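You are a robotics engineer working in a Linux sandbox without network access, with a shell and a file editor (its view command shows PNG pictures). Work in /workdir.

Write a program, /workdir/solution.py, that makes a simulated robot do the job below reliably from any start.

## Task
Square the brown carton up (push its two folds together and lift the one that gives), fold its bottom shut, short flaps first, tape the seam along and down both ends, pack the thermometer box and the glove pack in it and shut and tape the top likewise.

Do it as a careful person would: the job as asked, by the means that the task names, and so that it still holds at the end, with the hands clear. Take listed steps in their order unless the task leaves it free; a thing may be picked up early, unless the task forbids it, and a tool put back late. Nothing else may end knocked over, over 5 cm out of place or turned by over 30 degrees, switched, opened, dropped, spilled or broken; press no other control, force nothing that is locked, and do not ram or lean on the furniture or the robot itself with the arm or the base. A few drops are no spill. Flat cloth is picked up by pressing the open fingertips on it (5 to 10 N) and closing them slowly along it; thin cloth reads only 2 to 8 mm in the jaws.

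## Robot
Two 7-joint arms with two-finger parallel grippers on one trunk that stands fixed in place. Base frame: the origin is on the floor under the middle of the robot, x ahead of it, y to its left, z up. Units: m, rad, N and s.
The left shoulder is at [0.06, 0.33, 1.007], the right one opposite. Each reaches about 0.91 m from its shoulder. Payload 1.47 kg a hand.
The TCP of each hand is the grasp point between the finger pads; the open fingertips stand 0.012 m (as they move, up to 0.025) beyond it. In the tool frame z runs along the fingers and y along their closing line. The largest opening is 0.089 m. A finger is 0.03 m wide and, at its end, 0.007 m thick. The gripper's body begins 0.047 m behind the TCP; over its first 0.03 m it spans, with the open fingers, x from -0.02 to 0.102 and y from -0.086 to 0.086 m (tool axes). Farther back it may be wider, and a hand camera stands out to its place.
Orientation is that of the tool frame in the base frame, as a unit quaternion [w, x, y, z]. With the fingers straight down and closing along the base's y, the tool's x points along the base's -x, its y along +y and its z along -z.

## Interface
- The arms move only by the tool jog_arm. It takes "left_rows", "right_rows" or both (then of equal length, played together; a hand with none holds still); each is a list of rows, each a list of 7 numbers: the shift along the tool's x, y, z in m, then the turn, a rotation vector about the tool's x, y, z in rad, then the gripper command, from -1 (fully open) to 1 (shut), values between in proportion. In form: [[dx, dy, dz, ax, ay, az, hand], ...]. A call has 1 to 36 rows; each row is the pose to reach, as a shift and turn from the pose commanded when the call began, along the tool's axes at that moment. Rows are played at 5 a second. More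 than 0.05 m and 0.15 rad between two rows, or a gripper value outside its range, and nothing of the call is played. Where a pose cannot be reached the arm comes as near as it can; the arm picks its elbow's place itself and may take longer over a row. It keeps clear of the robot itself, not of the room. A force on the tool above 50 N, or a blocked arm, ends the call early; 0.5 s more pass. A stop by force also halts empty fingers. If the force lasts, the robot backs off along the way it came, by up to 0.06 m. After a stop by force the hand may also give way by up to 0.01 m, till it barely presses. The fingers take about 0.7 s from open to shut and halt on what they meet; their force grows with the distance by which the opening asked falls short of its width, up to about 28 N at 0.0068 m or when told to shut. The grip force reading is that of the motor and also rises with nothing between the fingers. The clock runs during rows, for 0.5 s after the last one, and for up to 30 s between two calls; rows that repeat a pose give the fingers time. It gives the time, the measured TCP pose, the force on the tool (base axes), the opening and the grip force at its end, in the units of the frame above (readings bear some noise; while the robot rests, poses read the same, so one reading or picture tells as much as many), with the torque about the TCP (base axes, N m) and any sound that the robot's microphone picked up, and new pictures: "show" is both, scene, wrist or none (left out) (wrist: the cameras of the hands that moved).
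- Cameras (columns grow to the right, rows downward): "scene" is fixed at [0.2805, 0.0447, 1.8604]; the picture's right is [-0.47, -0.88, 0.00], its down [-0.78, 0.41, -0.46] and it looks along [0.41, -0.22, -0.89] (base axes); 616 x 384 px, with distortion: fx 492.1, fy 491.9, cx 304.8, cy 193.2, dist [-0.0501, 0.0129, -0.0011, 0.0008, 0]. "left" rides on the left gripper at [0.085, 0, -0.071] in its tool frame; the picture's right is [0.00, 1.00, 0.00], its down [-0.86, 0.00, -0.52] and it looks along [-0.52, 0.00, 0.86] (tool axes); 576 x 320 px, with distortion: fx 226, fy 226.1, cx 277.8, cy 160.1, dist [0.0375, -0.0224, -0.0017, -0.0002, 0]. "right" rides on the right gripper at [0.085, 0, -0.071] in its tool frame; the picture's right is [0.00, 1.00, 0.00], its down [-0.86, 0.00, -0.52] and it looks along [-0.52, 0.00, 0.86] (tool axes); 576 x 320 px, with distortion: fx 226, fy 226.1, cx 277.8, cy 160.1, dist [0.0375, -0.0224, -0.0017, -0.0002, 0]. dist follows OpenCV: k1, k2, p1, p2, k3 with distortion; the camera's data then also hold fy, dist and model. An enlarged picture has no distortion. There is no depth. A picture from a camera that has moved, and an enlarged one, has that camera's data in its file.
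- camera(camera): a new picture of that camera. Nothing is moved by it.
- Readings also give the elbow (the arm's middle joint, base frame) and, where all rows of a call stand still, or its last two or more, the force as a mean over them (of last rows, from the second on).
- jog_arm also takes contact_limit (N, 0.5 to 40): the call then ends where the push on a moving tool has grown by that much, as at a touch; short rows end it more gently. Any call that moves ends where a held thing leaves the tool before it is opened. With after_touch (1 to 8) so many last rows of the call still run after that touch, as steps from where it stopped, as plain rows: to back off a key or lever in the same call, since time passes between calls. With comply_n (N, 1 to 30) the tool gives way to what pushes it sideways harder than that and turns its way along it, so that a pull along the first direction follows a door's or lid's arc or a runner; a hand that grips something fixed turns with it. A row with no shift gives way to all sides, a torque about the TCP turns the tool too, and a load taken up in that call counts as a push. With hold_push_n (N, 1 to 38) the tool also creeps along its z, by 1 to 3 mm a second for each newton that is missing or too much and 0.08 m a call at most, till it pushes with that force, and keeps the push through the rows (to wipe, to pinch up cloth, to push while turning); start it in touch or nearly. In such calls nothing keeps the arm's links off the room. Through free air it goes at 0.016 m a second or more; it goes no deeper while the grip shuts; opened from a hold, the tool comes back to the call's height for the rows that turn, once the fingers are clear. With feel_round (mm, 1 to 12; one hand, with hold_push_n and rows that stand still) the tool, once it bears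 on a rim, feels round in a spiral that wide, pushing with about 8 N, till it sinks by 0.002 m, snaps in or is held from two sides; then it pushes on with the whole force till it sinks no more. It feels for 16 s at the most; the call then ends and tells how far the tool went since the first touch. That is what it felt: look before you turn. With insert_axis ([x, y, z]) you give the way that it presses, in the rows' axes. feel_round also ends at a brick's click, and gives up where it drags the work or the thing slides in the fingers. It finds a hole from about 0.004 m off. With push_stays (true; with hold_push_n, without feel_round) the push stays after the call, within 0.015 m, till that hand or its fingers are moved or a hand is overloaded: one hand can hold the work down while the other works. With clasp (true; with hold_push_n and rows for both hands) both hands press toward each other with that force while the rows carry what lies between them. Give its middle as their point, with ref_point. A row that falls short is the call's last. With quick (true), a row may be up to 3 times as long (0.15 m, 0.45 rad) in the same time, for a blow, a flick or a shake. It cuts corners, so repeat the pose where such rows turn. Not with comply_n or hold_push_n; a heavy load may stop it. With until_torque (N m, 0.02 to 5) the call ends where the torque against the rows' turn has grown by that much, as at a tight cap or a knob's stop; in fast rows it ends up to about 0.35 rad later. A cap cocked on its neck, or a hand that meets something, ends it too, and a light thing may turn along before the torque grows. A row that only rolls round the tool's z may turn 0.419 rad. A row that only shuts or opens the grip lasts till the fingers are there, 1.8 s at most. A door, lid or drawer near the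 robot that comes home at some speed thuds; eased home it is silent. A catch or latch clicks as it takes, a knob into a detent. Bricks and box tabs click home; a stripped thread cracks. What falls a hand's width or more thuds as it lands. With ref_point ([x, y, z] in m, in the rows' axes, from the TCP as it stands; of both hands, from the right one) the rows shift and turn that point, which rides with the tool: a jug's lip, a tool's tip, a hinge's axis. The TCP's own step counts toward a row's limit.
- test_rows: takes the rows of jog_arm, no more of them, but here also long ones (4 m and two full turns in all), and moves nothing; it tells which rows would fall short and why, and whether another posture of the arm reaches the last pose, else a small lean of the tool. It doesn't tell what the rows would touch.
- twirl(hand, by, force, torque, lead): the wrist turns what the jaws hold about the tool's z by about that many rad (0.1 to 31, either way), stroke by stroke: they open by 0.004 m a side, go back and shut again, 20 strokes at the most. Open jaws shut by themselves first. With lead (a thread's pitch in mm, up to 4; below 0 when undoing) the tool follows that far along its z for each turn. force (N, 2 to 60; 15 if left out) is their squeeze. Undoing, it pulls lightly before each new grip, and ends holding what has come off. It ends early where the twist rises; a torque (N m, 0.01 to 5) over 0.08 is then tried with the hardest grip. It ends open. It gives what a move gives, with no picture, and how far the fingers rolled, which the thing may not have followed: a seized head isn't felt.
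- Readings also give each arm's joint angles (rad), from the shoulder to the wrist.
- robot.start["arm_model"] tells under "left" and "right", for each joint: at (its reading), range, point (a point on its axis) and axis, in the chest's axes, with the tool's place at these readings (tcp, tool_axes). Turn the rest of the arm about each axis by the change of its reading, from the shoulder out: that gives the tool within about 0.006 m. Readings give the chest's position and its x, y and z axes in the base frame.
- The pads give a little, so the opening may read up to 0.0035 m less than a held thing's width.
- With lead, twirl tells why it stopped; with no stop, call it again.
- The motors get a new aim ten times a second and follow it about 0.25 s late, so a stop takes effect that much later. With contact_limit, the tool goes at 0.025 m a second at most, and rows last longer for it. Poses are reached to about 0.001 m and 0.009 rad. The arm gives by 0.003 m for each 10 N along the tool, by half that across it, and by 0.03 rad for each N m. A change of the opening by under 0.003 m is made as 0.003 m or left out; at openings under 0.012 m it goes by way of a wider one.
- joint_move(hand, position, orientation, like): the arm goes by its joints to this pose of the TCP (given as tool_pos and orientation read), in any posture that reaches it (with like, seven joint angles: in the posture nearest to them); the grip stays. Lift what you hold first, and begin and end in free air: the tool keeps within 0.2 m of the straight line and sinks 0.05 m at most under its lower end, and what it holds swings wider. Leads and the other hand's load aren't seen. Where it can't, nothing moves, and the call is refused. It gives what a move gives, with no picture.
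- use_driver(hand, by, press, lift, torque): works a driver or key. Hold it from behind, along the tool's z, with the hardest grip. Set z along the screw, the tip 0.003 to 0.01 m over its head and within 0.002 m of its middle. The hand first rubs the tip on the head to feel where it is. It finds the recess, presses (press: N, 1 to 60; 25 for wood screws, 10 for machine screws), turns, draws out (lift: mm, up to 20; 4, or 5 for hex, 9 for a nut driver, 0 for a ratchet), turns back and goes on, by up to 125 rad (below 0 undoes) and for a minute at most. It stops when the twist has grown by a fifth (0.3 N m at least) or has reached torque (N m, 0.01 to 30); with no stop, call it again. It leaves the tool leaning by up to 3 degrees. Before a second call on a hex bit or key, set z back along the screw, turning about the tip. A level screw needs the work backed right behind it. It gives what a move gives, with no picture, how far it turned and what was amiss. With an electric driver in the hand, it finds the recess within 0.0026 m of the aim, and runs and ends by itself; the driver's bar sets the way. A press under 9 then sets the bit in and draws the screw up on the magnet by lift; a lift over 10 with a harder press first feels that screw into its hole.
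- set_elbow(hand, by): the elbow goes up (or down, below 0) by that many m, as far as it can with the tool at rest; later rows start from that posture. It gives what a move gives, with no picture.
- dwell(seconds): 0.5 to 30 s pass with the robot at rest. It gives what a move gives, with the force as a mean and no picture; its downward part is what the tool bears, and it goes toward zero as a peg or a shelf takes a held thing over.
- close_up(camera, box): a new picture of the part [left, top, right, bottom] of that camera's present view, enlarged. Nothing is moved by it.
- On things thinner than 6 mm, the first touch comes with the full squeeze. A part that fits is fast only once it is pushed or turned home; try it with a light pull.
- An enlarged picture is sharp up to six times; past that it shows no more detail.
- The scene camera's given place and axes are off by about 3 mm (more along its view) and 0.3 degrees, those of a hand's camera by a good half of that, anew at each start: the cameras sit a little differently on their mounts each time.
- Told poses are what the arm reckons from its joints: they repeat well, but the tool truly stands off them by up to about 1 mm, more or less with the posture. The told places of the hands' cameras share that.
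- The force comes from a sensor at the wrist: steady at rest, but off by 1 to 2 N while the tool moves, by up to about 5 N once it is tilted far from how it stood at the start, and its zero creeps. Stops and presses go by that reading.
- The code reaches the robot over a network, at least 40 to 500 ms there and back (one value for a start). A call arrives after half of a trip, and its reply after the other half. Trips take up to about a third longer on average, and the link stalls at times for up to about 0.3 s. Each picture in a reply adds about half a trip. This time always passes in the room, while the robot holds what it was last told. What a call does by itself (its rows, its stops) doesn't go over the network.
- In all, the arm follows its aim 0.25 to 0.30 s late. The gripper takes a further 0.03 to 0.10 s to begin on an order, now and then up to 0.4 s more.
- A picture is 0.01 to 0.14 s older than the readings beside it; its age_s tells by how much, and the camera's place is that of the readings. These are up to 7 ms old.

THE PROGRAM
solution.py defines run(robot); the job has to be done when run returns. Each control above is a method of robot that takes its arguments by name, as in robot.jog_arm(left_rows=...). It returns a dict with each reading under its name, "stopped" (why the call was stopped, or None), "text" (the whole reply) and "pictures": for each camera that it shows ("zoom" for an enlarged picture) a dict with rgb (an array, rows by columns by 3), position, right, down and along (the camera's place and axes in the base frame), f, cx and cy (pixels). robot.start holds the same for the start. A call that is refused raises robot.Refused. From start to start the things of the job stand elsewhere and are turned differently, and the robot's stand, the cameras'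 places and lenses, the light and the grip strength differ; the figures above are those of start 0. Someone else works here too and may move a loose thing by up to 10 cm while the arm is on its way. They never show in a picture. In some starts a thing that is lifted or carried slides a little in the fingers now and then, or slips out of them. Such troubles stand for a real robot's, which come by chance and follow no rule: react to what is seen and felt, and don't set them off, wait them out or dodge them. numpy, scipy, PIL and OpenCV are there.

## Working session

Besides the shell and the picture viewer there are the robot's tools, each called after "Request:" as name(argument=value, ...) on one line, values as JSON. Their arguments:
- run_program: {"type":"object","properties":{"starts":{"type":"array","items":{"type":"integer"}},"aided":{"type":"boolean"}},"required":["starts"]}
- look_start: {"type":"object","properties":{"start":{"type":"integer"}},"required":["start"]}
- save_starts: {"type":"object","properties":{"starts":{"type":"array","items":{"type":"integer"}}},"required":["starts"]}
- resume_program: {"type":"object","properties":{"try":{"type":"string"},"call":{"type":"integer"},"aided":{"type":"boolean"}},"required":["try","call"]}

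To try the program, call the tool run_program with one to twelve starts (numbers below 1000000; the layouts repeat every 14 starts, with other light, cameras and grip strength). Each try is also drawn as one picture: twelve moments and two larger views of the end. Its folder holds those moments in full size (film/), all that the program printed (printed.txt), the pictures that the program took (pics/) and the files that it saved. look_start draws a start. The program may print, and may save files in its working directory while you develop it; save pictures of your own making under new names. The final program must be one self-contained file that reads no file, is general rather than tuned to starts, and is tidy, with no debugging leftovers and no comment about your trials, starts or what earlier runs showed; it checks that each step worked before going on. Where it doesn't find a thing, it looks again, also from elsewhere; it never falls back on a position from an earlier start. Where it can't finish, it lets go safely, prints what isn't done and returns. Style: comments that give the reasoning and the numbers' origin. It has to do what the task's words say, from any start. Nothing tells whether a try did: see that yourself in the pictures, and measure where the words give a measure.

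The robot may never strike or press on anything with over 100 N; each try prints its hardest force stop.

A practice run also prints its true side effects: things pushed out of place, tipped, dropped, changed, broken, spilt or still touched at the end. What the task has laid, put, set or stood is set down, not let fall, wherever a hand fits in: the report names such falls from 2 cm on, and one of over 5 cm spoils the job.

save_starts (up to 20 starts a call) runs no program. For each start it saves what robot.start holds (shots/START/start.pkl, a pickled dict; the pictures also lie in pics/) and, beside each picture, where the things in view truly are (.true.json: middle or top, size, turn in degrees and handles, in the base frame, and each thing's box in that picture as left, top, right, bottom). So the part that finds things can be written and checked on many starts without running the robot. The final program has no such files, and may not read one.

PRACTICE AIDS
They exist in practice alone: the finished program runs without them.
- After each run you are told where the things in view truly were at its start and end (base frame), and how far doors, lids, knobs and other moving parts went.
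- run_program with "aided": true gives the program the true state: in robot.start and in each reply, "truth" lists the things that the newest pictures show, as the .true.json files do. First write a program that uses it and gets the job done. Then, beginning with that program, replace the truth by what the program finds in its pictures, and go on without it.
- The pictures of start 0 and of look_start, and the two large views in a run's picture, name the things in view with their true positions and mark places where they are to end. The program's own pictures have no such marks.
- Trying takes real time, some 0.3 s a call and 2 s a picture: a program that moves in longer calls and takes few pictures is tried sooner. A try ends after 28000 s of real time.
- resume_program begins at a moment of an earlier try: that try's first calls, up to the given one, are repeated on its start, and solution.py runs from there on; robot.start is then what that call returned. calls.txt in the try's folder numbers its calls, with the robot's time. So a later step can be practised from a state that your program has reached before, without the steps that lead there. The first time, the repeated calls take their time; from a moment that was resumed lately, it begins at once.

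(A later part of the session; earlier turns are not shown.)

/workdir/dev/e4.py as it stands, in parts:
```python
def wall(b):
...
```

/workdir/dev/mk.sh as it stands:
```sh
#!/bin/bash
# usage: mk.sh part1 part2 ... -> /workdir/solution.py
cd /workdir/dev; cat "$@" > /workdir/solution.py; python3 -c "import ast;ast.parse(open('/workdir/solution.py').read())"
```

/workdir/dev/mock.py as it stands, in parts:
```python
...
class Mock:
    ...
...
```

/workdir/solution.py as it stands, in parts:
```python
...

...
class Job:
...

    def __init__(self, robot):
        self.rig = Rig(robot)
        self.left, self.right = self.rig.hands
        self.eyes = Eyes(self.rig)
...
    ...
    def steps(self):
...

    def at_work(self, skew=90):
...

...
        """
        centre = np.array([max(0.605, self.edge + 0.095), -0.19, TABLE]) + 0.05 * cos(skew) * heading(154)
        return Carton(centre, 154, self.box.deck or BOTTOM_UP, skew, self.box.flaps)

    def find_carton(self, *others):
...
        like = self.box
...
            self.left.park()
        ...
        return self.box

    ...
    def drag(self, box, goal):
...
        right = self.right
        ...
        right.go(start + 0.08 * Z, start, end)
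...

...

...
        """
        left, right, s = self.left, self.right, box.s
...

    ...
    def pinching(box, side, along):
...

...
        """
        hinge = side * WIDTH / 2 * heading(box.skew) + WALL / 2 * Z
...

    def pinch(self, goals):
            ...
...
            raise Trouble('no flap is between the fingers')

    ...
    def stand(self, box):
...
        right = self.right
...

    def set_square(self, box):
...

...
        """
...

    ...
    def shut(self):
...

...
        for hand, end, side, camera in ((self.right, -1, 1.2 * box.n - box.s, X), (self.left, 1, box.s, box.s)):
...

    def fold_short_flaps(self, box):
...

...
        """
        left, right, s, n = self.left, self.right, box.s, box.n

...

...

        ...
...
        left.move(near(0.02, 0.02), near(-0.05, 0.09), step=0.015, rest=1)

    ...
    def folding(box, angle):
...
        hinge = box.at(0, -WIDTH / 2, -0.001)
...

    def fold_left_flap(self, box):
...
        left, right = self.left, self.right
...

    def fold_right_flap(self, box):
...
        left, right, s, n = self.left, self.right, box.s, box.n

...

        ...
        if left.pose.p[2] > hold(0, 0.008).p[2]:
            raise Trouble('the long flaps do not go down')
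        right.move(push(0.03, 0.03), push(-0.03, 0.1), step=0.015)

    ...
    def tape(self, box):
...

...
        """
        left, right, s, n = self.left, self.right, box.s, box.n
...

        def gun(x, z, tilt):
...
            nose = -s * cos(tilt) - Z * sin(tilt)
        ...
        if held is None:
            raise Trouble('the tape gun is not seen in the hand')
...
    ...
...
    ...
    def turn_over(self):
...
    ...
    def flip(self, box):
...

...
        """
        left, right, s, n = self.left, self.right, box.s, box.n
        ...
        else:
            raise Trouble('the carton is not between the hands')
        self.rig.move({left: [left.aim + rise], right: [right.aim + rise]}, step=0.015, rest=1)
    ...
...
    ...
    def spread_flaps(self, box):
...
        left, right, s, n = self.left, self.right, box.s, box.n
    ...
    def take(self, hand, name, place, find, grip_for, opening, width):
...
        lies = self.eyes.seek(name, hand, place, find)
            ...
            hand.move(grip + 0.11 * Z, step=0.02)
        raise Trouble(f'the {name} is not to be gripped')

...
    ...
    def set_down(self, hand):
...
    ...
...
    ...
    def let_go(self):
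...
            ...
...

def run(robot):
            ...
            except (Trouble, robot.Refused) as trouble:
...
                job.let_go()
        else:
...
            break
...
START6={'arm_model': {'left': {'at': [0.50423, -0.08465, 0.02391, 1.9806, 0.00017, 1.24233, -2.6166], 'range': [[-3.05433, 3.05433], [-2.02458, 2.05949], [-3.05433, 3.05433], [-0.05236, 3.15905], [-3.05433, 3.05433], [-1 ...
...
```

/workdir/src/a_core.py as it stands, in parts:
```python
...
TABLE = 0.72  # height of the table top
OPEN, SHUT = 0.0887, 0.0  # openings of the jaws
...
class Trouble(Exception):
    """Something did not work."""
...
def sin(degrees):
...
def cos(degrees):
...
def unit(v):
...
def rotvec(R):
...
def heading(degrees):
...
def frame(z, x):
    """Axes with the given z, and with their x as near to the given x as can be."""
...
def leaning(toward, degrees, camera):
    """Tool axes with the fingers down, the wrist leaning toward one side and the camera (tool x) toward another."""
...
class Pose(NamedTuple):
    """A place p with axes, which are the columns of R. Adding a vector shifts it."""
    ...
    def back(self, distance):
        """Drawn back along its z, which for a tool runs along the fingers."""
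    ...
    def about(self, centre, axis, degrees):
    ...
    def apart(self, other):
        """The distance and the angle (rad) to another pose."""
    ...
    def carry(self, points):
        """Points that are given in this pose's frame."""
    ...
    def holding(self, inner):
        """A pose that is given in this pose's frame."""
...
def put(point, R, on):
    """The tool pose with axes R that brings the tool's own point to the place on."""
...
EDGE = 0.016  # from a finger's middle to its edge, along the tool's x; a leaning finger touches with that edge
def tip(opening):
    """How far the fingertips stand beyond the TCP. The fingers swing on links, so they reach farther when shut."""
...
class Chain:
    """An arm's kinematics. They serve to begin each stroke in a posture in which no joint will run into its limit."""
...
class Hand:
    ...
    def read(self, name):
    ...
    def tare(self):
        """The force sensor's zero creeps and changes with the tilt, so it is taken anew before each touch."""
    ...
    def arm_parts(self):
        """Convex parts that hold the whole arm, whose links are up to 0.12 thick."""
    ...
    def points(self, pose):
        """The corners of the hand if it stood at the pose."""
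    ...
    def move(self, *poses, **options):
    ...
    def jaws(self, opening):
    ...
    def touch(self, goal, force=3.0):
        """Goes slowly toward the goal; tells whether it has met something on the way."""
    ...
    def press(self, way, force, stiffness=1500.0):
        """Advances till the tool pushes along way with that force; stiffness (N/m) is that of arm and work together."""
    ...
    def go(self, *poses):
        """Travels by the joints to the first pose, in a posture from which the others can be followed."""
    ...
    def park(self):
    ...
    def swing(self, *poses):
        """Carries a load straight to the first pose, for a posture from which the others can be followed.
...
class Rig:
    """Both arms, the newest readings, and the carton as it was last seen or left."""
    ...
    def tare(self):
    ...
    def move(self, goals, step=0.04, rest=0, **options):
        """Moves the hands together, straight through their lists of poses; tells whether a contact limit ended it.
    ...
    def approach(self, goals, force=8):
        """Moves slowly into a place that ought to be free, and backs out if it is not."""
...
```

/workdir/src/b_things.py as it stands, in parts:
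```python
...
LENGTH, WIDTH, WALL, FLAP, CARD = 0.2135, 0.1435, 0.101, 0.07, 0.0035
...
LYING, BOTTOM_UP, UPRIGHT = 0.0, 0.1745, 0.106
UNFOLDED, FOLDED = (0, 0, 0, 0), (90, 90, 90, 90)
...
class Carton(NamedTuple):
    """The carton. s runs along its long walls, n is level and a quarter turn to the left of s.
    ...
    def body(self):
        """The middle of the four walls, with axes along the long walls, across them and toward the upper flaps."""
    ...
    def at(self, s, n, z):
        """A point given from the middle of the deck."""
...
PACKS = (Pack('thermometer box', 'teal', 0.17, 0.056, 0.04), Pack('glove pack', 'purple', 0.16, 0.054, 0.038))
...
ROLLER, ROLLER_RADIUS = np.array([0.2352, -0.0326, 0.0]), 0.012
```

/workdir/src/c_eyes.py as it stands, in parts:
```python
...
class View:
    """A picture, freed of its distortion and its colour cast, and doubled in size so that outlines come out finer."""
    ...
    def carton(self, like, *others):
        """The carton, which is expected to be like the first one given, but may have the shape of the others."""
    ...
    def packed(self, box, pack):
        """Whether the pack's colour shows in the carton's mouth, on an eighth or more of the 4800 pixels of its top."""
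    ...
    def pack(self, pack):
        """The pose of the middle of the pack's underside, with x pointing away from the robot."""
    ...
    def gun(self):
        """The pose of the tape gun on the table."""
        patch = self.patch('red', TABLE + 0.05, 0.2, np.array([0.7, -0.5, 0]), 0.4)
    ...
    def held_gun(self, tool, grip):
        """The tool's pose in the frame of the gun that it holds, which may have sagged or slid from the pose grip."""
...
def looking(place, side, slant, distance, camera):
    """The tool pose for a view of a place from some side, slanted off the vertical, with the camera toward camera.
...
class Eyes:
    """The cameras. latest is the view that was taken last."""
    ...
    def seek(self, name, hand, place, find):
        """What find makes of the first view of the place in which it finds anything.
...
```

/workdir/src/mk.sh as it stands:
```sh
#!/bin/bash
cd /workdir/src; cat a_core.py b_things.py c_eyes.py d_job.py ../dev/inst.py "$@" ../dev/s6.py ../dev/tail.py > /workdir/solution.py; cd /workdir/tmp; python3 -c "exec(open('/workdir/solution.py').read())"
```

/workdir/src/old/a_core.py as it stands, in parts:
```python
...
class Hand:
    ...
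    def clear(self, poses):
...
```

```bash
cd /workdir/src; cat > d_job.py <<'E'


# ------------------------------------------------------------------------------------------------------------
# The job
# ------------------------------------------------------------------------------------------------------------

# The tool's pose in the gun's frame: the jaws take the handle near the frame and lean back along it by 46 degrees,
# just short of where the palm meets it. That lean lets the right wrist follow the gun all round the carton.
GUN_GRIP = Pose(np.array([0.045, 0, 0.005]), frame((sin(46), 0, -cos(46)), X))


class Job:
    """Its steps return True when they see that their aim is reached; otherwise they work toward it."""

    def __init__(self, robot):
        self.rig = Rig(robot)
        self.left, self.right = self.rig.hands
        self.eyes = Eyes(self.rig)
        self.edge = None  # x of the table's near edge
        self.gun_place = None  # where the tape gun belongs, while it is away from there
        self.fold_heights = itertools.cycle((0, 0.001, -0.001, 0.002))  # the arm's own error is about 0.001

    @property
    def box(self):
        return self.rig.carton

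    @box.setter
    def box(self, carton):
        self.rig.carton = carton

    def steps(self):
        """Each step with the number of rounds that it may take: those it needs, and three or more for troubles."""
        return [('square the carton up', self.square_up, 14),
                ('shut and tape its bottom', self.shut, 6),
                ('turn it over', self.turn_over, 6),
                ('pack the thermometer box', lambda: self.put_in(PACKS[0], 0), 6),
                ('pack the glove pack', lambda: self.put_in(PACKS[1], PACKS[0].height), 6),
                ('shut and tape its top', self.shut, 7),
                ('put the tape gun back', self.stow_gun, 4)]

    def at_work(self, skew=90):
        """The standing carton at the place where it is worked on.

        That is as near as the table's edge allows, and between the packs and the gun. Its seam points at the left
        shoulder, so that the left hand can hold it from one end while the right one tapes it from the side.
        A skewed carton is longer and stands a little nearer, to keep its right flap in reach.
        """
        centre = np.array([max(0.605, self.edge + 0.095), -0.19, TABLE]) + 0.05 * cos(skew) * heading(154)
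        return Carton(centre, 154, self.box.deck or BOTTOM_UP, skew, self.box.flaps)

    def find_carton(self, *others):
        """Looks for the carton near where it was left. It may also have the shape of the others."""
        like = self.box
        if not self.left.holds:
            self.left.park()
        self.box = self.eyes.seek('carton', self.right, like.body.p, lambda view: view.carton(like, *others))
        return self.box

    # Squaring up --------------------------------------------------------------------------------------------

    def square_up(self):
        if self.edge is None:
            self.box = Carton(np.array([0.65, -0.25, TABLE]), -90, LYING, 2)  # only where to look first
            self.left.park()
            self.edge = self.eyes.seek('table', self.right, self.box.centre - 0.05 * X, View.table_edge)
        # Both hands reach the folds here, and the walls lie wholly on the table.
        flat = Carton(np.array([max(0.605, self.edge + 0.07), -0.27, TABLE]), -90, LYING, 2)
        box = self.find_carton(flat, flat._replace(skew=40), self.at_work(45))
        if box.deck == BOTTOM_UP:
            return self.set_square(box)
        if box.skew > 25:
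            self.stand(box)
        elif np.linalg.norm(box.centre - flat.centre) > 0.025 or abs(box.yaw - flat.yaw) > 7:
            self.drag(box, flat)
        else:
            self.push_folds(box)
        return False

    def drag(self, box, goal):
        """Slides the flat carton under both open fingertips, which hold it better than the table does."""
        right = self.right
        start, end = (put((0, 0, tip(OPEN)), frame(-Z, -flat.n), flat.centre + 2 * CARD * Z) for flat in (box, goal))
        right.go(start + 0.08 * Z, start, end)
        right.move(start + 0.008 * Z, step=0.02, rest=2)
        right.tare()
        right.press(-Z, 12, 2200)
        # If it has been moved meanwhile, the planned stroke could take it over the table's edge.
        seen = self.eyes.view('scene').carton(box)
        if seen is not None and np.linalg.norm(seen.centre - box.centre) > 0.03:
            box = seen
        right.move(right.aim.about(box.centre, Z, goal.yaw - box.yaw) + (goal.centre - box.centre), step=0.008, rest=1)
        self.box = goal

    def push_folds(self, box):
        """Pushes the flat carton's two folds together and lifts the right one, which gives.

        The left fold ends a long wall that lies on the table, and stays down against the left fingers. The right
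        fold ends a short wall, and rises on a circle round that wall's other crease. The hands aim closer together
        than the folds are, by overlap, so that the arms' give keeps up a push of 5 to 15 N.
        """
        left, right, s = self.left, self.right, box.s
        left.opening = right.opening = 0.045  # two fingertips on each fold, so that the carton cannot turn
        span = LENGTH + WIDTH - 2 * CARD
        lead = (-EDGE, 0, tip(0.045))
        stop = put(lead, leaning(-s, 5, -s), box.centre - span / 2 * s + CARD * Z)
        push = put(lead, leaning(s, 13, s), box.centre + span / 2 * s + (0.0092 + next(self.fold_heights)) * Z)

        def lifted(angle, overlap):
            return push + (WIDTH - CARD) * ((cos(angle) - 1) * s + (sin(angle) - sin(2)) * Z) - overlap / 2 * s

        left.go(stop - 0.012 * s + 0.08 * Z, stop, stop + 0.2 * Z)
        right.go(push + 0.012 * s + 0.08 * Z, push, lifted(86, 0.012))
        for height, step in ((0.02, 0.04), (0, 0.01)):
            self.rig.move({left: [stop - 0.012 * s + height * Z], right: [push + 0.012 * s + height * Z]}, step, rest=1)
        self.rig.tare()
        self.rig.move({left: [stop + 0.003 * s], right: [push - 0.003 * s]}, step=0.003, rest=2)
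        self.rig.move({left: [stop + 0.006 * s + 0.006 * Z, stop + 0.014 * s + 0.006 * Z],
                       right: [lifted(4.5, 0.012), lifted(4.5, 0.028)]}, step=0.002, rest=2)
        # The left hand leans ever farther back, out of the way of the wall that rises in front of it.
        for angle, overlap, lean in ((10, 0.028, 5), (20, 0.028, 5), (30, 0.024, 5), (45, 0.018, 5),
                                     (60, 0.014, 10), (74, 0.013, 17), (86, 0.013, 17)):
            self.rig.move({left: [put(lead, leaning(-s, lean, -s), stop.carry(lead) + overlap / 2 * s + 0.003 * Z)],
                           right: [lifted(angle, overlap)]}, step=0.008, rest=1)
            if not 1.5 < right.force @ s < 26:  # the fold has slipped off the fingers, or it does not give
                break
        # The creases spring back by some 46 degrees; the right hand follows them, so that nothing snaps.
        self.rig.move({left: [left.aim - 0.004 * s], right: [lifted(min(angle, 60), 0.008), lifted(min(angle, 40), 0)]},
                      step=0.01)
        self.rig.move({left: [left.aim - 0.02 * s], right: [right.aim + 0.03 * s]}, step=0.01)
        self.rig.move({left: [left.aim + 0.16 * Z], right: [right.aim + 0.08 * Z]})
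        self.box = box._replace(skew=40, centre=box.centre - WIDTH / 2 * (1 - cos(40)) * s)

    @staticmethod
    def pinching(box, side, along):
        """The pose for pinching the upper long flap on the left (side -1) or right (1), along from its middle.

        The hand leans toward the near end, in the flap's plane; the fingertips reach halfway down to the crease.
        """
        hinge = side * WIDTH / 2 * heading(box.skew) + WALL / 2 * Z
        pose = Pose(hinge + along * X + 0.045 * Z, leaning(X, 35 if side > 0 else 40, -X))
        return box.body.holding(pose.about(hinge, side * X, box.flaps[1 + side]))

    def pinch(self, goals):
        self.rig.move({hand: [pose.back(0.07)] for hand, pose in goals.items()}, step=0.02)
        self.rig.approach({hand: [pose] for hand, pose in goals.items()})
        if not all(hand.grip('flap', CARD, 0.002) for hand in goals):
            self.unpinch(*goals)
            raise Trouble('no flap is between the fingers')

    def unpinch(self, *hands):
        for hand in hands:
            hand.jaws(0.025)
        self.rig.move({hand: [hand.aim.back(0.08)] for hand in hands}, step=0.02)

    def stand(self, box):
        """Lifts the half-open carton by a bottom flap and stands it, bottom up, at the work place."""
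        right = self.right
        standing = self.at_work(box.skew)
        grip, goal = self.pinching(box, 1, 0.01), self.pinching(standing, 1, 0.01)
        right.opening = 0.03
        right.go(grip.back(0.1) + 0.1 * Z, grip.back(0.07), grip, grip + 0.25 * Z)
        self.pinch({right: grip})
        right.move(grip + 0.25 * Z, step=0.03)  # high enough for its 0.24 from flap to flap to swing down
        right.swing(goal + 0.12 * Z, goal)
        right.move(goal + 0.025 * Z, step=0.02, rest=2)
        right.touch(goal - 0.01 * Z)
        self.unpinch(right)
        self.box = standing

    def set_square(self, box):
        """Tells whether the carton stands square at the work place; if not, puts that right by its long flaps.

        The creases spring back by some 46 degrees, so they are bent by as much past square. From a narrow skew the
        hands would meet if they gripped where that needs them; then they grip farther apart and go half the way.
        """
        work, square = self.at_work(box.skew), abs(box.skew - 90) < 8
        if square and np.linalg.norm(box.centre - work.centre) < 0.015 and abs(box.yaw - work.yaw) < 5:
            return True
        grips, peak = ((0.01, -0.045), 110) if box.skew < 55 else ((0.035, 0.015), 137)
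        skews = () if square else (*np.linspace(box.skew, peak, 8), peak, *np.linspace(peak, peak - 48, 5))
        way = [box, work, *map(self.at_work, skews)]
        paths = {hand: [self.pinching(shape, side, along) for shape in way]
                 for hand, side, along in zip((self.right, self.left), (1, -1), grips)}
        for hand, path in paths.items():
            hand.opening = 0.032
            hand.go(path[0].back(0.09) + 0.02 * Z, *path)
        self.pinch({hand: path[0] for hand, path in paths.items()})
        # Lifted a little, it cannot trip over the flaps that it stands on.
        self.rig.move({hand: [pose + 0.008 * Z for pose in path] for hand, path in paths.items()}, step=0.008, rest=1)
        self.rig.move({hand: path[-1:] for hand, path in paths.items()}, step=0.004)
        self.box = way[-1]
        self.unpinch(*paths)
        return False

    # Shutting and taping ------------------------------------------------------------------------------------

    def shut(self):
        """Folds the upper flaps in and tapes them. Let go untaped, the long flaps spring back to about 50 degrees."""
        sprung = [self.box._replace(flaps=(50, 88, right, 88)) for right in (50, 0)] if self.box.flaps[0] > 25 else []
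        box = self.find_carton(*sprung)
        if min(box.flaps[0], box.flaps[2]) > 70 and self.sealed(box):
            return True
        if box.flaps[0] < 25:
            if not self.set_square(box):
                return False
            self.fold_short_flaps(box)
            self.fold_left_flap(box)
        self.fold_right_flap(box)
        self.fetch_gun()
        self.tape(box)
        self.box = box._replace(flaps=FOLDED)
        self.left.park()
        self.set_down(self.right)
        self.gun_place = None
        return False

    def sealed(self, box):
        """Whether tape shows all along the seam and 0.03 down both ends. Each hand looks at the half on its side."""
        for hand, end, side, camera in ((self.right, -1, 1.2 * box.n - box.s, X), (self.left, 1, box.s, box.s)):
            hand.opening = OPEN
            hand.go(looking(box.at(end * LENGTH / 2, 0, -0.02), side, 40, 0.24, camera))
            view = self.eyes.view(hand.side)
            hand.park()
            seen = view.carton(box) or box
            places = [(s, 0) for s in np.arange(0.01, 0.1, 0.02)] + [((LENGTH + CARD) / 2, -z) for z in (0.012, 0.03)]
            if min(view.tape(seen, end * s, z) for s, z in places) < 1.22:  # low, as an end wall may be in the shade
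                return False
        return True

    def fold_short_flaps(self, box):
        """Pushes both short flaps in; the right hand stays on the far one and so holds the carton.

        The fingertips follow arcs round the creases, given by how far inside the wall and how high they are. They
        keep 0.024 right of the seam, where the left flap will not come down on them.
        """
        left, right, s, n = self.left, self.right, box.s, box.n

        def near(x, z):
            return put((0, 0, tip(SHUT)), leaning(s, 55, -n), box.at(LENGTH / 2 - x, 0.024, z - 0.005))

        def far(x, z):  # the far finger of the open jaws does it, which keeps the hand within reach
            return put((0, -OPEN / 2, tip(OPEN)), frame(-Z, n), box.at(x - LENGTH / 2, 0.024, z - 0.005))

        left.opening, right.opening = SHUT, OPEN
        right.go(far(-0.02, 0.1), far(-0.02, 0.05), far(0.06, 0))
        left.go(near(-0.05, 0.09), near(-0.03, 0.05), near(0.03, 0))
        self.rig.approach({left: [near(-0.026, 0.05)], right: [far(-0.02, 0.05)]})
        self.rig.tare()
        self.rig.move({left: [near(-0.006, 0.05), near(0.01, 0.045), near(0.025, 0.034)],
                       right: [far(0.0, 0.048), far(0.015, 0.042), far(0.03, 0.03)]}, step=0.008, rest=1)
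        left.move(near(0.032, 0.018), near(0.033, 0.0), step=0.008, rest=1)
        right.move(far(0.042, 0.016), far(0.054, 0.005), far(0.06, -0.006), step=0.008, rest=2)
        self.box = box._replace(flaps=(box.flaps[0], 47, box.flaps[2], 47))
        if min(left.force @ Z, right.force @ Z) < 1.5:  # a folded flap pushes up with about 4 N
            raise Trouble('a short flap is not under the fingers')
        left.move(near(0.02, 0.02), near(-0.05, 0.09), step=0.015, rest=1)

    @staticmethod
    def folding(box, angle):
        """The pose for holding the near end of the left flap when that is bent in by the angle."""
        hinge = box.at(0, -WIDTH / 2, -0.001)
        return Pose(hinge + 0.085 * box.s + 0.047 * Z, leaning(box.s, 70, box.s)).about(hinge, -box.s, angle)

    def fold_left_flap(self, box):
        """Brings the left flap down over the short ones and holds it there, which frees the right hand."""
        left, right = self.left, self.right
        arc = [self.folding(box, angle) for angle in np.linspace(box.flaps[0], 70, 9)]
        left.opening = 0.04
        left.go(arc[0].back(0.08), *arc)
        self.pinch({left: arc[0]})
        left.move(*arc[1:], step=0.008, rest=1)
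        self.box = box._replace(flaps=(40, 88, box.flaps[2], 88))
        right.move(right.aim + 0.05 * Z, step=0.015)
        right.opening = SHUT
        right.move(right.aim + 0.05 * Z)

    def fold_right_flap(self, box):
        """Pushes the right flap down. The left hand then takes over, with a fingertip on each long flap."""
        left, right, s, n = self.left, self.right, box.s, box.n

        def push(x, z):  # leaning away from the left hand
            fingers = leaning(n - 0.7 * s, 25, n)[:, 2]
            return put((0, 0, tip(SHUT)), frame(fingers, np.cross(s, fingers)), box.at(-0.03, WIDTH / 2 - x, z))

        def hold(across, z):  # at the near end, leaning away from where the tape begins
            return put((EDGE, 0, tip(0.04)), leaning(s, 30, s), box.at(0.07, across, z))

        if not left.holds:
            right.opening = SHUT
            right.go(push(-0.06, 0.11), push(0.042, 0.006))
        right.move(push(-0.06, 0.11), push(-0.055, 0.055), rest=1)
        arc = ((-0.02, 0.055), (-0.005, 0.052), (0.01, 0.044), (0.02, 0.034), (0.03, 0.022), (0.038, 0.012), (0.042, 0.006))
        right.move(*(push(x, z) for x, z in arc), step=0.008, rest=1)
        self.box = box._replace(flaps=(45, 88, 45, 88))
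        if left.holds:
            left.move(self.folding(box, 55), self.folding(box, 40), step=0.008)
            self.unpinch(left)
        left.opening = 0.04
        left.go(hold(-0.03, 0.085) + 0.04 * s, hold(0, 0))
        left.move(hold(-0.022, 0.065), rest=2)
        left.tare()
        left.move(hold(-0.016, 0.04), hold(-0.008, 0.02), hold(0, 0.002), step=0.008, rest=2)
        left.press(-Z, 14)  # the flaps take half; the rest holds the carton on the table against the roller's push
        if left.pose.p[2] > hold(0, 0.008).p[2]:
            raise Trouble('the long flaps do not go down')
        right.move(push(0.03, 0.03), push(-0.03, 0.1), step=0.015)

    def fetch_gun(self):
        lies = self.take(self.right, 'tape gun', np.array([0.72, -0.58, TABLE]), View.gun,
                         lambda lies: lies.holding(GUN_GRIP), 0.06, 0.022)
        self.gun_place = self.gun_place or lies
        self.plan_return(GUN_GRIP)
        self.right.move(self.right.aim + 0.15 * Z, step=0.02, rest=2)

    def plan_return(self, grip):
        berth = self.gun_place.holding(grip)
        self.right.way_back = [berth + 0.15 * Z, berth]

    def tape(self, box):
        """Rolls one strip up the far end, along the seam and down the near end, and cuts it there.

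        The roller sticks the tape down from about 3 N on. Each of the three faces is found by pressing on it.
        """
        left, right, s, n = self.left, self.right, box.s, box.n
        held = GUN_GRIP
        end = (LENGTH + CARD) / 2 + ROLLER_RADIUS
        depth = 0.052 if box.deck == BOTTOM_UP else 0.034  # by the upright carton the gun's frame nears the table

        def gun(x, z, tilt):
            """The tool's pose with the roller's axis at x along the seam and z over it, and the nose down by tilt."""
            nose = -s * cos(tilt) - Z * sin(tilt)
            axes = np.column_stack([nose, np.cross(n, nose), n])
            return Pose(box.at(x, 0, z) + axes @ (held.p - ROLLER), axes @ held.R)

        start = gun(-end - 0.02, -depth, 88)
        right.swing(start + 0.15 * n + 0.03 * Z, start, gun(-end, 0.012, 88), gun(0, 0.012, 88),
                    gun(end, 0.012, 42), gun(end, -0.056, 42))
        held = self.eyes.view('right').held_gun(right.pose, held)
        if held is None:
            raise Trouble('the tape gun is not seen in the hand')
        self.plan_return(held)
        left.press(-Z, 14)

        # Up the far end, with the gun hanging straight down, round the edge, and on to the middle of the seam.
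        right.move(gun(-end - 0.02, -depth, 88), step=0.025)
        right.move(gun(-end - 0.008, -depth, 88), step=0.005, rest=2)
        right.tare()
        right.press(s, 5.5, 750)  # the long gun makes the arm soft across it
        first = (right.aim.p - gun(0, 0, 88).p) @ s
        right.move(gun(first, -0.004, 88), step=0.004, rest=2)
        right.move(gun(first - 0.006, 0.004, 88), gun(first - 0.004, 0.016, 88), gun(first + 0.012, 0.016, 88),
                   step=0.005, rest=2)
        right.press(-Z, 8)
        top = (right.aim.p - gun(0, 0, 88).p) @ Z
        right.move(gun(0.0, top, 88), step=0.008)

        # The tape holds the flaps now. The left hand makes way and holds the carton beside the seam, over a wall.
        out = unit(0.8 * s - n)
        side = put((EDGE, 0, tip(SHUT)), leaning(out, 35, out), box.at(0.04, -0.06, 0))
        left.move(left.aim + 0.025 * Z, step=0.008)
        left.opening = SHUT
        left.move(left.aim + 0.05 * Z + 0.03 * s)
        left.go(side + 0.07 * Z + 0.03 * out, side)
        left.move(side + 0.015 * Z, rest=2)
        left.tare()
        left.move(side - 0.004 * Z, step=0.004, rest=2)
        left.press(-Z, 18, 2200)

        # The gun tilts forward on the way, so that on the near end the roller touches and the blade does not.
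        last = first + 2 * (end - 0.007)  # first lies 0.007 inside the far end, for the press
        right.move(gun(0.03, top, 80), gun(0.06, top, 60), gun(0.09, top, 42), gun(last - 0.008, top, 42),
                   step=0.006, rest=2)
        right.move(gun(last + 0.004, top + 0.003, 42), gun(last + 0.016, top, 42), gun(last + 0.016, -0.008, 42),
                   step=0.005, rest=2)
        right.tare()
        right.press(-s, 5.5, 750)
        last = (right.aim.p - gun(0, 0, 42).p) @ s
        right.move(gun(last, -0.053, 42), step=0.005, rest=1)
        right.move(gun(last + 0.003, -0.053, 56), step=0.004, rest=1)  # this brings the blade on to the tape
        right.move(gun(end + 0.025, -0.05, 56), step=0.008)
        right.move(gun(end + 0.03, 0.05, 70), gun(0.05, 0.06, 88) + 0.1 * n)
        left.move(side + 0.03 * Z, side + 0.07 * Z + 0.06 * out, step=0.015)

    def stow_gun(self):
        """The gun goes back after each strip, so there is work here only if it has slipped on its way."""
        if self.gun_place is not None:
            self.fetch_gun()
            self.set_down(self.right)
            self.gun_place = None
        return True

    # Turning over -------------------------------------------------------------------------------------------

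    def turn_over(self):
        """The carton has one outline either way up; bottom up, tape lies across where else its mouth is."""
        shut = self.find_carton()._replace(deck=BOTTOM_UP, flaps=FOLDED)
        if np.median([self.eyes.latest.tape(shut, s, 0) for s in np.linspace(-0.09, 0.09, 7)]) > 1.5:
            self.box = shut
            self.flip(shut)
            return False
        if self.box.deck != UPRIGHT:
            self.box = shut._replace(deck=UPRIGHT, flaps=UNFOLDED)
        return self.set_square(self.box)

    def flip(self, box):
        """Clasps the carton by its long walls and turns it end over end.

        The two right fingertips drive it by the roll of the wrist; one edge of the left fingers is the other bearing.
        """
        left, right, s, n = self.left, self.right, box.s, box.n
        height = 0.092  # of the axis: 0.02 inside the walls, and near the middle of the carton's 0.175
        axis = box.centre + height * Z
        spindle = put((0, 0, tip(0.02)), frame(-n, s), axis + (WIDTH + CARD) / 2 * n)
        pivot = put((-EDGE, 0, tip(SHUT)), frame(0.72 * n - 0.38 * s - 0.58 * Z, -n), axis - (WIDTH + CARD) / 2 * n)
        rise = 0.085 * Z  # its corners are 0.143 from the axis
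        rolled = [(spindle + rise).about(axis + rise, n, angle) for angle in np.linspace(0, 180, 7)]
        right.opening, left.opening = 0.02, SHUT
        right.go(spindle + 0.05 * n + 0.08 * Z, spindle, *rolled, rolled[-1] - rise)
        left.go(pivot - 0.04 * n + 0.08 * Z, pivot, pivot + rise)
        self.rig.approach({left: [pivot - 0.02 * n], right: [spindle + 0.02 * n]})
        self.rig.tare()
        squeeze = 0.0
        for _ in range(6):
            clasp = (right.force - left.force) @ n / 2
            if clasp > 9:  # many times its weight
                break
            squeeze += min(0.004, (11 - clasp) / 2500)
            self.rig.move({left: [pivot + squeeze * n], right: [spindle - squeeze * n]}, step=0.005, rest=2)
        else:
            raise Trouble('the carton is not between the hands')
        self.rig.move({left: [left.aim + rise], right: [right.aim + rise]}, step=0.015, rest=1)
        right.move(*(pose - squeeze * n for pose in rolled[1:]), rest=1)
        self.box = box._replace(deck=UPRIGHT, flaps=UNFOLDED)
        drop = rise + (2 * height - BOTTOM_UP) * Z
        self.rig.move({left: [left.aim - drop + 0.01 * Z], right: [right.aim - drop + 0.01 * Z]}, step=0.015, rest=1)
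        self.rig.move({left: [left.aim - 0.011 * Z], right: [right.aim - 0.011 * Z]}, step=0.003, rest=1)
        self.rig.move({left: [left.aim - 0.03 * n], right: [right.aim + 0.03 * n]}, step=0.006)
        self.rig.move({left: [left.aim - 0.02 * n + 0.1 * Z], right: [right.aim + 0.03 * n + 0.1 * Z]})

    # Packing ------------------------------------------------------------------------------------------------

    def put_in(self, pack, stack):
        """Lays the pack along the middle of the carton, on what is in it already, which is stack high."""
        box, left = self.find_carton(), self.left
        if self.eyes.latest.packed(box, pack):
            return True
        if max(box.flaps[0], box.flaps[2]) > -12:
            self.spread_flaps(box)
        self.right.park()
        # It is held by its top 0.01 only, and the hand leans, so that fingers and camera get deep into the carton.
        fingertip, hold = (0, 0, tip(pack.width)), (pack.height - 0.01) * Z

        def grip_for(lies):
            return put(fingertip, leaning(-lies.R[:, 0], 26, lies.R[:, 0]), lies.p + hold)

        self.take(left, pack.name, np.array([0.68, 0.07, TABLE]), lambda view: view.pack(pack), grip_for, 0.078, pack.width)
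        left.way_back = [left.aim + 0.06 * Z, left.aim]
        left.move(left.aim + 0.06 * Z, step=0.02)
        box = self.find_carton()  # it may have been brushed or moved meanwhile
        self.right.park()
        on_floor = put(fingertip, leaning(box.s, 26, -box.s), box.centre - 0.005 * box.s + 2 * CARD * Z + hold)
        above = on_floor + (UPRIGHT + FLAP + 0.013) * Z
        raised = Pose(np.array([min(left.aim.p[0], 0.68), left.aim.p[1], above.p[2]]), left.aim.R)  # within reach
        left.move(raised, above, step=0.025, rest=2)
        left.way_back = [above, raised, *left.way_back]
        # The knuckles come to rest on the walls when the pack is 0.011 off the floor.
        self.rig.approach({left: [on_floor + (max(stack, 0.011) + 0.012) * Z]}, 10)
        left.touch(on_floor + 0.011 * Z, 5)
        left.jaws(pack.width + 0.006)
        left.move(left.aim + 0.028 * Z, step=0.008)
        left.jaws(0.02)  # narrow knuckles pass between the flaps
        left.move(above, step=0.02)
        return False

    def spread_flaps(self, box):
        """Bends the long flaps out by 50 degrees. They spring back by half, which leaves room for the knuckles."""
        left, right, s, n = self.left, self.right, box.s, box.n
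        leans = {left: (-1, leaning(0.9 * s - n, 27, -n)), right: (1, leaning(n, 17, n))}

        def both(*way):  # the fingertips' way: how far outside the walls, and how high over them
            return {hand: [put((EDGE, 0, tip(SHUT)), R, box.at(0, side * (WIDTH / 2 + x), z)) for x, z in way]
                    for hand, (side, R) in leans.items()}

        arc = ((-0.022, 0.048), (0.0, 0.047), (0.017, 0.043), (0.032, 0.035), (0.043, 0.026))
        for hand in (right, left):
            hand.opening = SHUT
            hand.go(*both((0.018, 0.11), *arc)[hand])
        self.rig.move(both((-0.022, 0.1), (-0.022, 0.08)), step=0.02)
        self.rig.approach(both(arc[0]))
        self.rig.move(both(*arc[1:]), step=0.008, rest=1)
        self.rig.move(both((0.01, 0.06), (0.02, 0.12)), step=0.015, rest=1)
        self.box = box._replace(flaps=(-24, 0, -24, 0))

    # Taking things up and letting go ------------------------------------------------------------------------

    def take(self, hand, name, place, find, grip_for, opening, width):
        """Finds a thing near a place, looks at it again from close above and grips it. Gives the pose it lay in."""
        lies = self.eyes.seek(name, hand, place, find)
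        for _ in range(6):
            grip = grip_for(lies)
            hand.opening = opening
            if hand is self.left and self.box.near(hand.points(grip), 0):
                self.pull_clear(hand, lies, grip)
                seen = None
            else:
                hand.go(grip + 0.11 * Z, grip)
                seen = find(self.eyes.view(hand.side))
            if seen is None:
                lies = self.eyes.seek(name, hand, lies.p, find)
                continue
            (distance, angle), lies = lies.apart(seen), seen
            if distance > 0.025 or angle > 0.2:  # it has been moved: look again from right above it
                continue
            grip = grip_for(lies)
            hand.move(grip + 0.045 * Z, step=0.02, rest=1)
            if not hand.touch(grip, 8) and hand.grip(name, width, 0.005):
                return lies
            hand.jaws(opening)
            hand.move(grip + 0.11 * Z, step=0.02)
        raise Trouble(f'the {name} is not to be gripped')

    def pull_clear(self, hand, lies, grip):
        """Slides a pack away from the carton under the fingertips, till there is room for the knuckles beside it."""
        away = lies.R[:, 1] * np.sign(lies.R[:, 1] @ -self.box.n)
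        pull = next((far for far in np.arange(0.02, 0.12, 0.01) if not self.box.near(hand.points(grip + far * away), 0.012)), 0.12)
        # The hand leans as the spread flap does, and presses on the pack's trailing half, so that it cannot tip.
        top = put((EDGE, 0, tip(hand.opening)), leaning(away, 25, away), lies.p - 0.008 * away + 0.04 * Z)
        hand.go(top.back(0.13), top, top + pull * away)
        self.rig.approach({hand: [top.back(0.008)]})
        hand.tare()
        hand.press(-Z, 7, 2200)
        hand.move(hand.aim + pull * away, step=0.006, rest=1)
        hand.move(hand.aim.back(0.04), step=0.02)

    def set_down(self, hand):
        """Takes the hand's load back to the table, feels it land there and leaves it."""
        *way, berth = hand.way_back
        hand.swing(*way, berth)
        hand.move(*way[1:], berth + 0.025 * Z, step=0.02, rest=1)
        hand.touch(berth - 0.01 * Z, 3.5)
        hand.jaws(min(hand.width + 0.025, 0.078))
        hand.move(way[-1], step=0.03)

    def release(self, hand):
        """Takes the hand off the work so that nothing falls or is dragged along."""
        push = np.maximum(hand.force, [-np.inf, -np.inf, 0])  # a load's weight is no push
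        if hand.holds == 'flap':
            hand.touch(hand.aim - 0.25 * Z)
            self.unpinch(hand)
        elif np.linalg.norm(push) > 4:
            hand.move(hand.aim + 0.025 * unit(push), step=0.005)
        if hand.holds:
            self.set_down(hand)

    def let_go(self):
        """Frees and parks both hands, as far as they will go; one with a load comes last."""
        for hand in sorted(self.rig.hands, key=lambda hand: hand.holds not in (None, 'flap')):
            try:
                self.release(hand)
                hand.park()
            except (Trouble, self.rig.robot.Refused) as trouble:
                print(f'While letting go with the {hand.side} hand: {trouble}')


def run(robot):
    job = Job(robot)
    steps = job.steps()
    for k, (name, step, rounds) in enumerate(steps):
        for _ in range(rounds):
            try:
                if step():
                    break
            except (Trouble, robot.Refused) as trouble:
                print(f'While trying to {name}: {trouble}')
                job.let_go()
        else:
            print('Not done:', '; '.join(name for name, _, _ in steps[k:]))
            break
    job.let_go()
E
cat > ../dev/inst.py <<'E'


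# ---- development instrumentation (not part of the final program)
import traceback, sys, pickle, builtins
LOG = open('log.txt', 'w'); CALLS = [0]; SOUNDS = []
def fmt(w): return np.array2string(np.round(np.asarray(w, float), 3), separator=' ', suppress_small=True, max_line_width=200) if isinstance(w, (float, np.ndarray, tuple, list)) and np.asarray(w).dtype.kind in 'fi' else str(w)
def log(*words): builtins.print(*[fmt(w) for w in words], file=LOG, flush=True)
def note(*words): log('NOTE', *words); builtins.print(*[fmt(w) for w in words])
def print(*words):
    tb = sys.exc_info()[2]
    note(*[str(w)[:150] for w in words], CALLS[0], ' '.join(f'{f.name}:{f.lineno}' for f in traceback.extract_tb(tb)[1:4]) if tb else '')
def T_(rig): return {t['name'].replace('brown carton ', ''): t for t in rig.readings.get('truth') or []}
def state(rig):
    T = T_(rig); out = ''
    for n, t in sorted(T.items()):
        if 'now' in t and abs(t['now']) > 1.5 and 'wall' not in n:
            out += ''.join(w[0] if w not in ('bottom', 'top') else w[0].upper() for w in n.split()[:2]) + '%.0f ' % t['now']
    sk = [T[n]['now'] for n in ('left wall', 'right wall') if n in T] + [180 - T[n]['now'] for n in ('back wall',) if n in T]
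    if sk: out += 'sk%.0f ' % sk[0]
    for n, k in (('thermometer box', 'Th'), ('glove pack', 'Gl'), ('red tape gun', 'Gun')):
        if n in T: out += k + '(%.3f,%.3f,%.3f,%.0f,%.0f) ' % (*T[n]['centre'], T[n]['yaw'], T[n].get('tilt', 0))
    if 'brown carton' in T:
        t = T['brown carton']; c = np.array(t['centre'])
        if 'back wall' in T: c = (c + T['back wall']['centre']) / 2
        out += f"{'C' if 'back wall' in T else 'F'}{fmt(c)} y{t['yaw']:.0f} t{t['tilt']}"
    return out
def where():
    f = sys._getframe(2); out = []
    while f:
        if isinstance(f.f_locals.get('self'), Job): out.append(f'{f.f_code.co_name}:{f.f_lineno}')
        f = f.f_back
    return out[0] if out else '-'
_take = Rig.take
def take(self, reply):
    r = _take(self, reply); CALLS[0] += 1; SOUNDS.extend((reply.get('heard') or '').replace(',', ' ').split())
    if not reply.get('pictures'):
        A = np.eye(3) if self.carton is None else np.array([self.carton.s, self.carton.n, Z])
        log(CALLS[0], where(), *[np.round(A @ h.force).astype(int).tolist().__repr__().replace(' ', '') + f'{h.width*1000:.0f}' for h in self.hands], state(self), reply.get('heard') or '', ('STOP ' + reply['stopped'][:50]) if reply['stopped'] else '')
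    return r
Rig.take = take
_view = Eyes.view; LAST = {}; LOOKS = []
def view(self, camera):
    v = _view(self, camera); LAST['rig'] = self.rig; LAST['n'] = LAST.get('n', 0) + 1; LAST['cam'] = camera
    return v
Eyes.view = view
def wrap(name):
    orig = getattr(View, name)
    def f(self, *a, **k):
        r = orig(self, *a, **k); rig = LAST['rig']; T = T_(rig); out = [r]
        if isinstance(r, Carton): out = [r.centre[:2], 'y%.1f sk%.0f d%.2f' % (r.yaw, r.skew, r.deck), np.round(r.flaps).astype(int).tolist().__repr__(), '|', re.sub(r'\w+\(.*?\) ', '', state(rig))]
        elif name == 'held_gun' and r is not None: out = [r.p - GUN_GRIP.p, 'rot%.1f' % np.degrees(rotvec(r.R @ GUN_GRIP.R.T))[1]]
        elif isinstance(r, Pose):
            t = T.get(a[0].name if name == 'pack' else 'red tape gun'); out = [r.p, 'y%.1f' % np.degrees(np.arctan2(r.R[1, 0], r.R[0, 0])), '|', t and t.get('handles', t['centre']), t and t['yaw']]
        log(CALLS[0], 'SEE', LAST['n'], LAST['cam'], name, *out)
        LOOKS.append((LAST['n'], LAST['cam'], name, [tuple(x) if isinstance(x, tuple) else x for x in a], k, list(T.values()), {h.side: h.arm_parts() for h in rig.hands}))
        pickle.dump(LOOKS, open('looks.pkl', 'wb'))
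        return r
    setattr(View, name, f)
for _n in ('carton', 'pack', 'gun', 'held_gun', 'table_edge'): wrap(_n)
_tape = View.tape
def tape(self, *a):
    r = _tape(self, *a); log(CALLS[0], 'TAPE', '%.3f %.3f %.2f' % (*a[1:], r)); return r
View.tape = tape
_steps = Job.steps; DONE = []; FIRST = [0]
def steps(self):
    def wrapped(name, step):
        def f():
            r = step()
            if r:
                log('NOTE DONE', name, CALLS[0], SOUNDS, state(self.rig))
                DONE.append(f'{CALLS[0]}' + ''.join(s[0] for s in SOUNDS if s != 'rip')); SOUNDS.clear()
            return r
        return f
    return [(name, wrapped(name, step), n) for name, step, n in _steps(self)][FIRST[0]:]
Job.steps = steps
_chain = Chain.__init__
Chain.__init__ = lambda self, start, side: _chain(self, start if 'arm_model' in start else START6, side)
E
cat > ../dev/tail.py <<'E'
_run = run
def run(robot):
    try:
        _run(robot)
    except Exception as e:
        note('EXC', repr(e), [(f.name, f.lineno) for f in traceback.extract_tb(e.__traceback__)][-5:])
    note('STEPS', ' '.join(DONE))
E
cat > final.sh <<'E'
#!/bin/bash
cd /workdir/src; cat a_core.py b_things.py c_eyes.py d_job.py > /workdir/solution.py; cd /workdir/tmp; python3 -c "exec(open('/workdir/solution.py').read())"; awk 'length>120{print FILENAME": "FNR": "length}' /workdir/solution.py
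E
chmod +x final.sh; ./final.sh; ./mk.sh; cat ../dev/mock.py; python3 -m pyflakes /workdir/solution.py 2>&1 | head
```

```text
/workdir/solution.py: 134: 122
/workdir/solution.py: 385: 121
/workdir/solution.py: 578: 123
/workdir/solution.py: 623: 121
/workdir/solution.py: 664: 122
/workdir/solution.py: 680: 135
/workdir/solution.py: 686: 124
/workdir/solution.py: 716: 121
/workdir/solution.py: 767: 122
/workdir/solution.py: 1079: 124
/workdir/solution.py: 1243: 124
/workdir/solution.py: 1312: 131
import sys,pickle,time,traceback
for f in ('a_core','b_things','c_eyes','d_job'): exec(open(f'/workdir/src/{f}.py').read())
np.set_printoptions(precision=3, suppress=True, linewidth=170)
def note(*a): pass
def where():
    f=sys._getframe(2)
    while f:
        if isinstance(f.f_locals.get('self'),Job): return f'{f.f_code.co_name}:{f.f_lineno}'
        f=f.f_back
class Mock:
    class Refused(Exception): pass
    def __init__(s):
        s.start=pickle.load(open('/workdir/shots/4/start.pkl','rb')); s.ch={h:Chain(s.start,h) for h in('left','right')}
        s.q={h:np.array(s.start[h+'_joint angles']) for h in s.ch}; s.P={h:s.ch[h].forward(s.q[h])[0] for h in s.ch}; s.w={h:OPEN for h in s.ch}; s.bad={}; s.near={}
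    def r(s):
        o={'stopped':None,'pictures':{}}
        for h in s.ch:
            x,y,z,w=Rotation.from_matrix(s.P[h].R).as_quat(); o.update({h+'_tool_pos':s.P[h].p,h+'_orientation':[w,x,y,z],h+'_joint angles':s.q[h],h+'_grip_width':max(s.w[h],.0035)})
        return o
    def joint_move(s,hand,position,orientation,like):
        w,x,y,z=orientation; s.P[hand]=Pose(np.array(position),Rotation.from_quat([x,y,z,w]).as_matrix()); s.q[hand]=np.array(like); return s.r()
    def jog_arm(s,**k):
        for h in s.ch:
            P0=s.P[h]
            for row in k.get(h+'_rows',[]):
                P=Pose(P0.carry(row[:3]),P0.R@cv2.Rodrigues(np.array(row[3:6]))[0]); q=s.ch[h].solve(P,s.q[h])
                if q is None: s.bad.setdefault(where()+h[0],s.q[h].round(1))
                else: s.q[h]=q
                s.P[h]=P; s.w[h]=(1-row[6])/2*OPEN
        return s.r()
Hand.press=lambda s,way,f,*a: s.move(s.aim+.004*way)
Hand.touch=lambda s,g,f=3: s.move(g) and False
def trial(x,y,yaw,edge,packs=(((.79,-.027),3),((.76,.149),-15)),gun=((.75,-.67),32)):
    m=Mock(); j=Job(m); Job.at_work=lambda s,skew=90:Carton(np.array([x,y,TABLE])+.05*cos(skew)*heading(yaw),yaw,s.box.deck or BOTTOM_UP,skew,s.box.flaps); res=[]
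    class V:
        def table_edge(s): return edge
        def carton(s,like,*o): return like
        def taped(s,*a): return 2
        def pack(s,p,floor=TABLE):
            c,a=packs[PACKS.index(p)]; return Pose(np.array([*c,TABLE]),turn(Z,a)) if floor==TABLE else Pose(j.box.centre,np.eye(3))
        def gun(s): return Pose(np.array([*gun[0],.749]),turn(Z,gun[1]))
        def held_gun(s,t,g): return g
    global View; View=V; j.eyes.view=lambda c:V()
    Hand.width=property(lambda s:(lambda w,f: w if w>.004 else f.f_locals['width'] if f.f_code.co_name=='take' else w)(float(s.read('grip_width')),sys._getframe(1)))
    def force(s):
        n=sys._getframe(1).f_code.co_name
        return 12*j.box.s if n=='push_folds' else (10 if s.side=='right' else -10)*j.box.n if n=='flip' else np.zeros(3)
    Hand.force=property(force)
    k=[0]; fc=j.find_carton
    def find(*o):
        if sys._getframe(1).f_code.co_name=='turn_over' and abs(j.box.skew-90)<8 and j.box.deck==UPRIGHT and not k[0]: k[0]=1; j.box=j.box._replace(centre=j.box.centre+[.02,-.01,0])
        return fc(*o)
    j.find_carton=find
    for name,step in j.steps():
        try: step()
        except Trouble as e:
            res.append((name,str(e)[:40],[f'{f.name}:{f.lineno}' for f in traceback.extract_tb(e.__traceback__)][1:-1][-2:]))
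            break
    print((x,y,yaw,edge),res,m.bad,flush=True)
if __name__=='__main__':
    for a in eval(sys.argv[1]): t=time.time(); trial(*a); print(round(time.time()-t),'s')
python3.13: No module named pyflakes
```

```bash
cd /workdir/src; sed -i 's/elif np.linalg.norm(push) > 4:/elif np.linalg.norm(push) > 5:  # more than the sensor is ever off/' d_job.py; ./mk.sh
```

```text
(no output)
```

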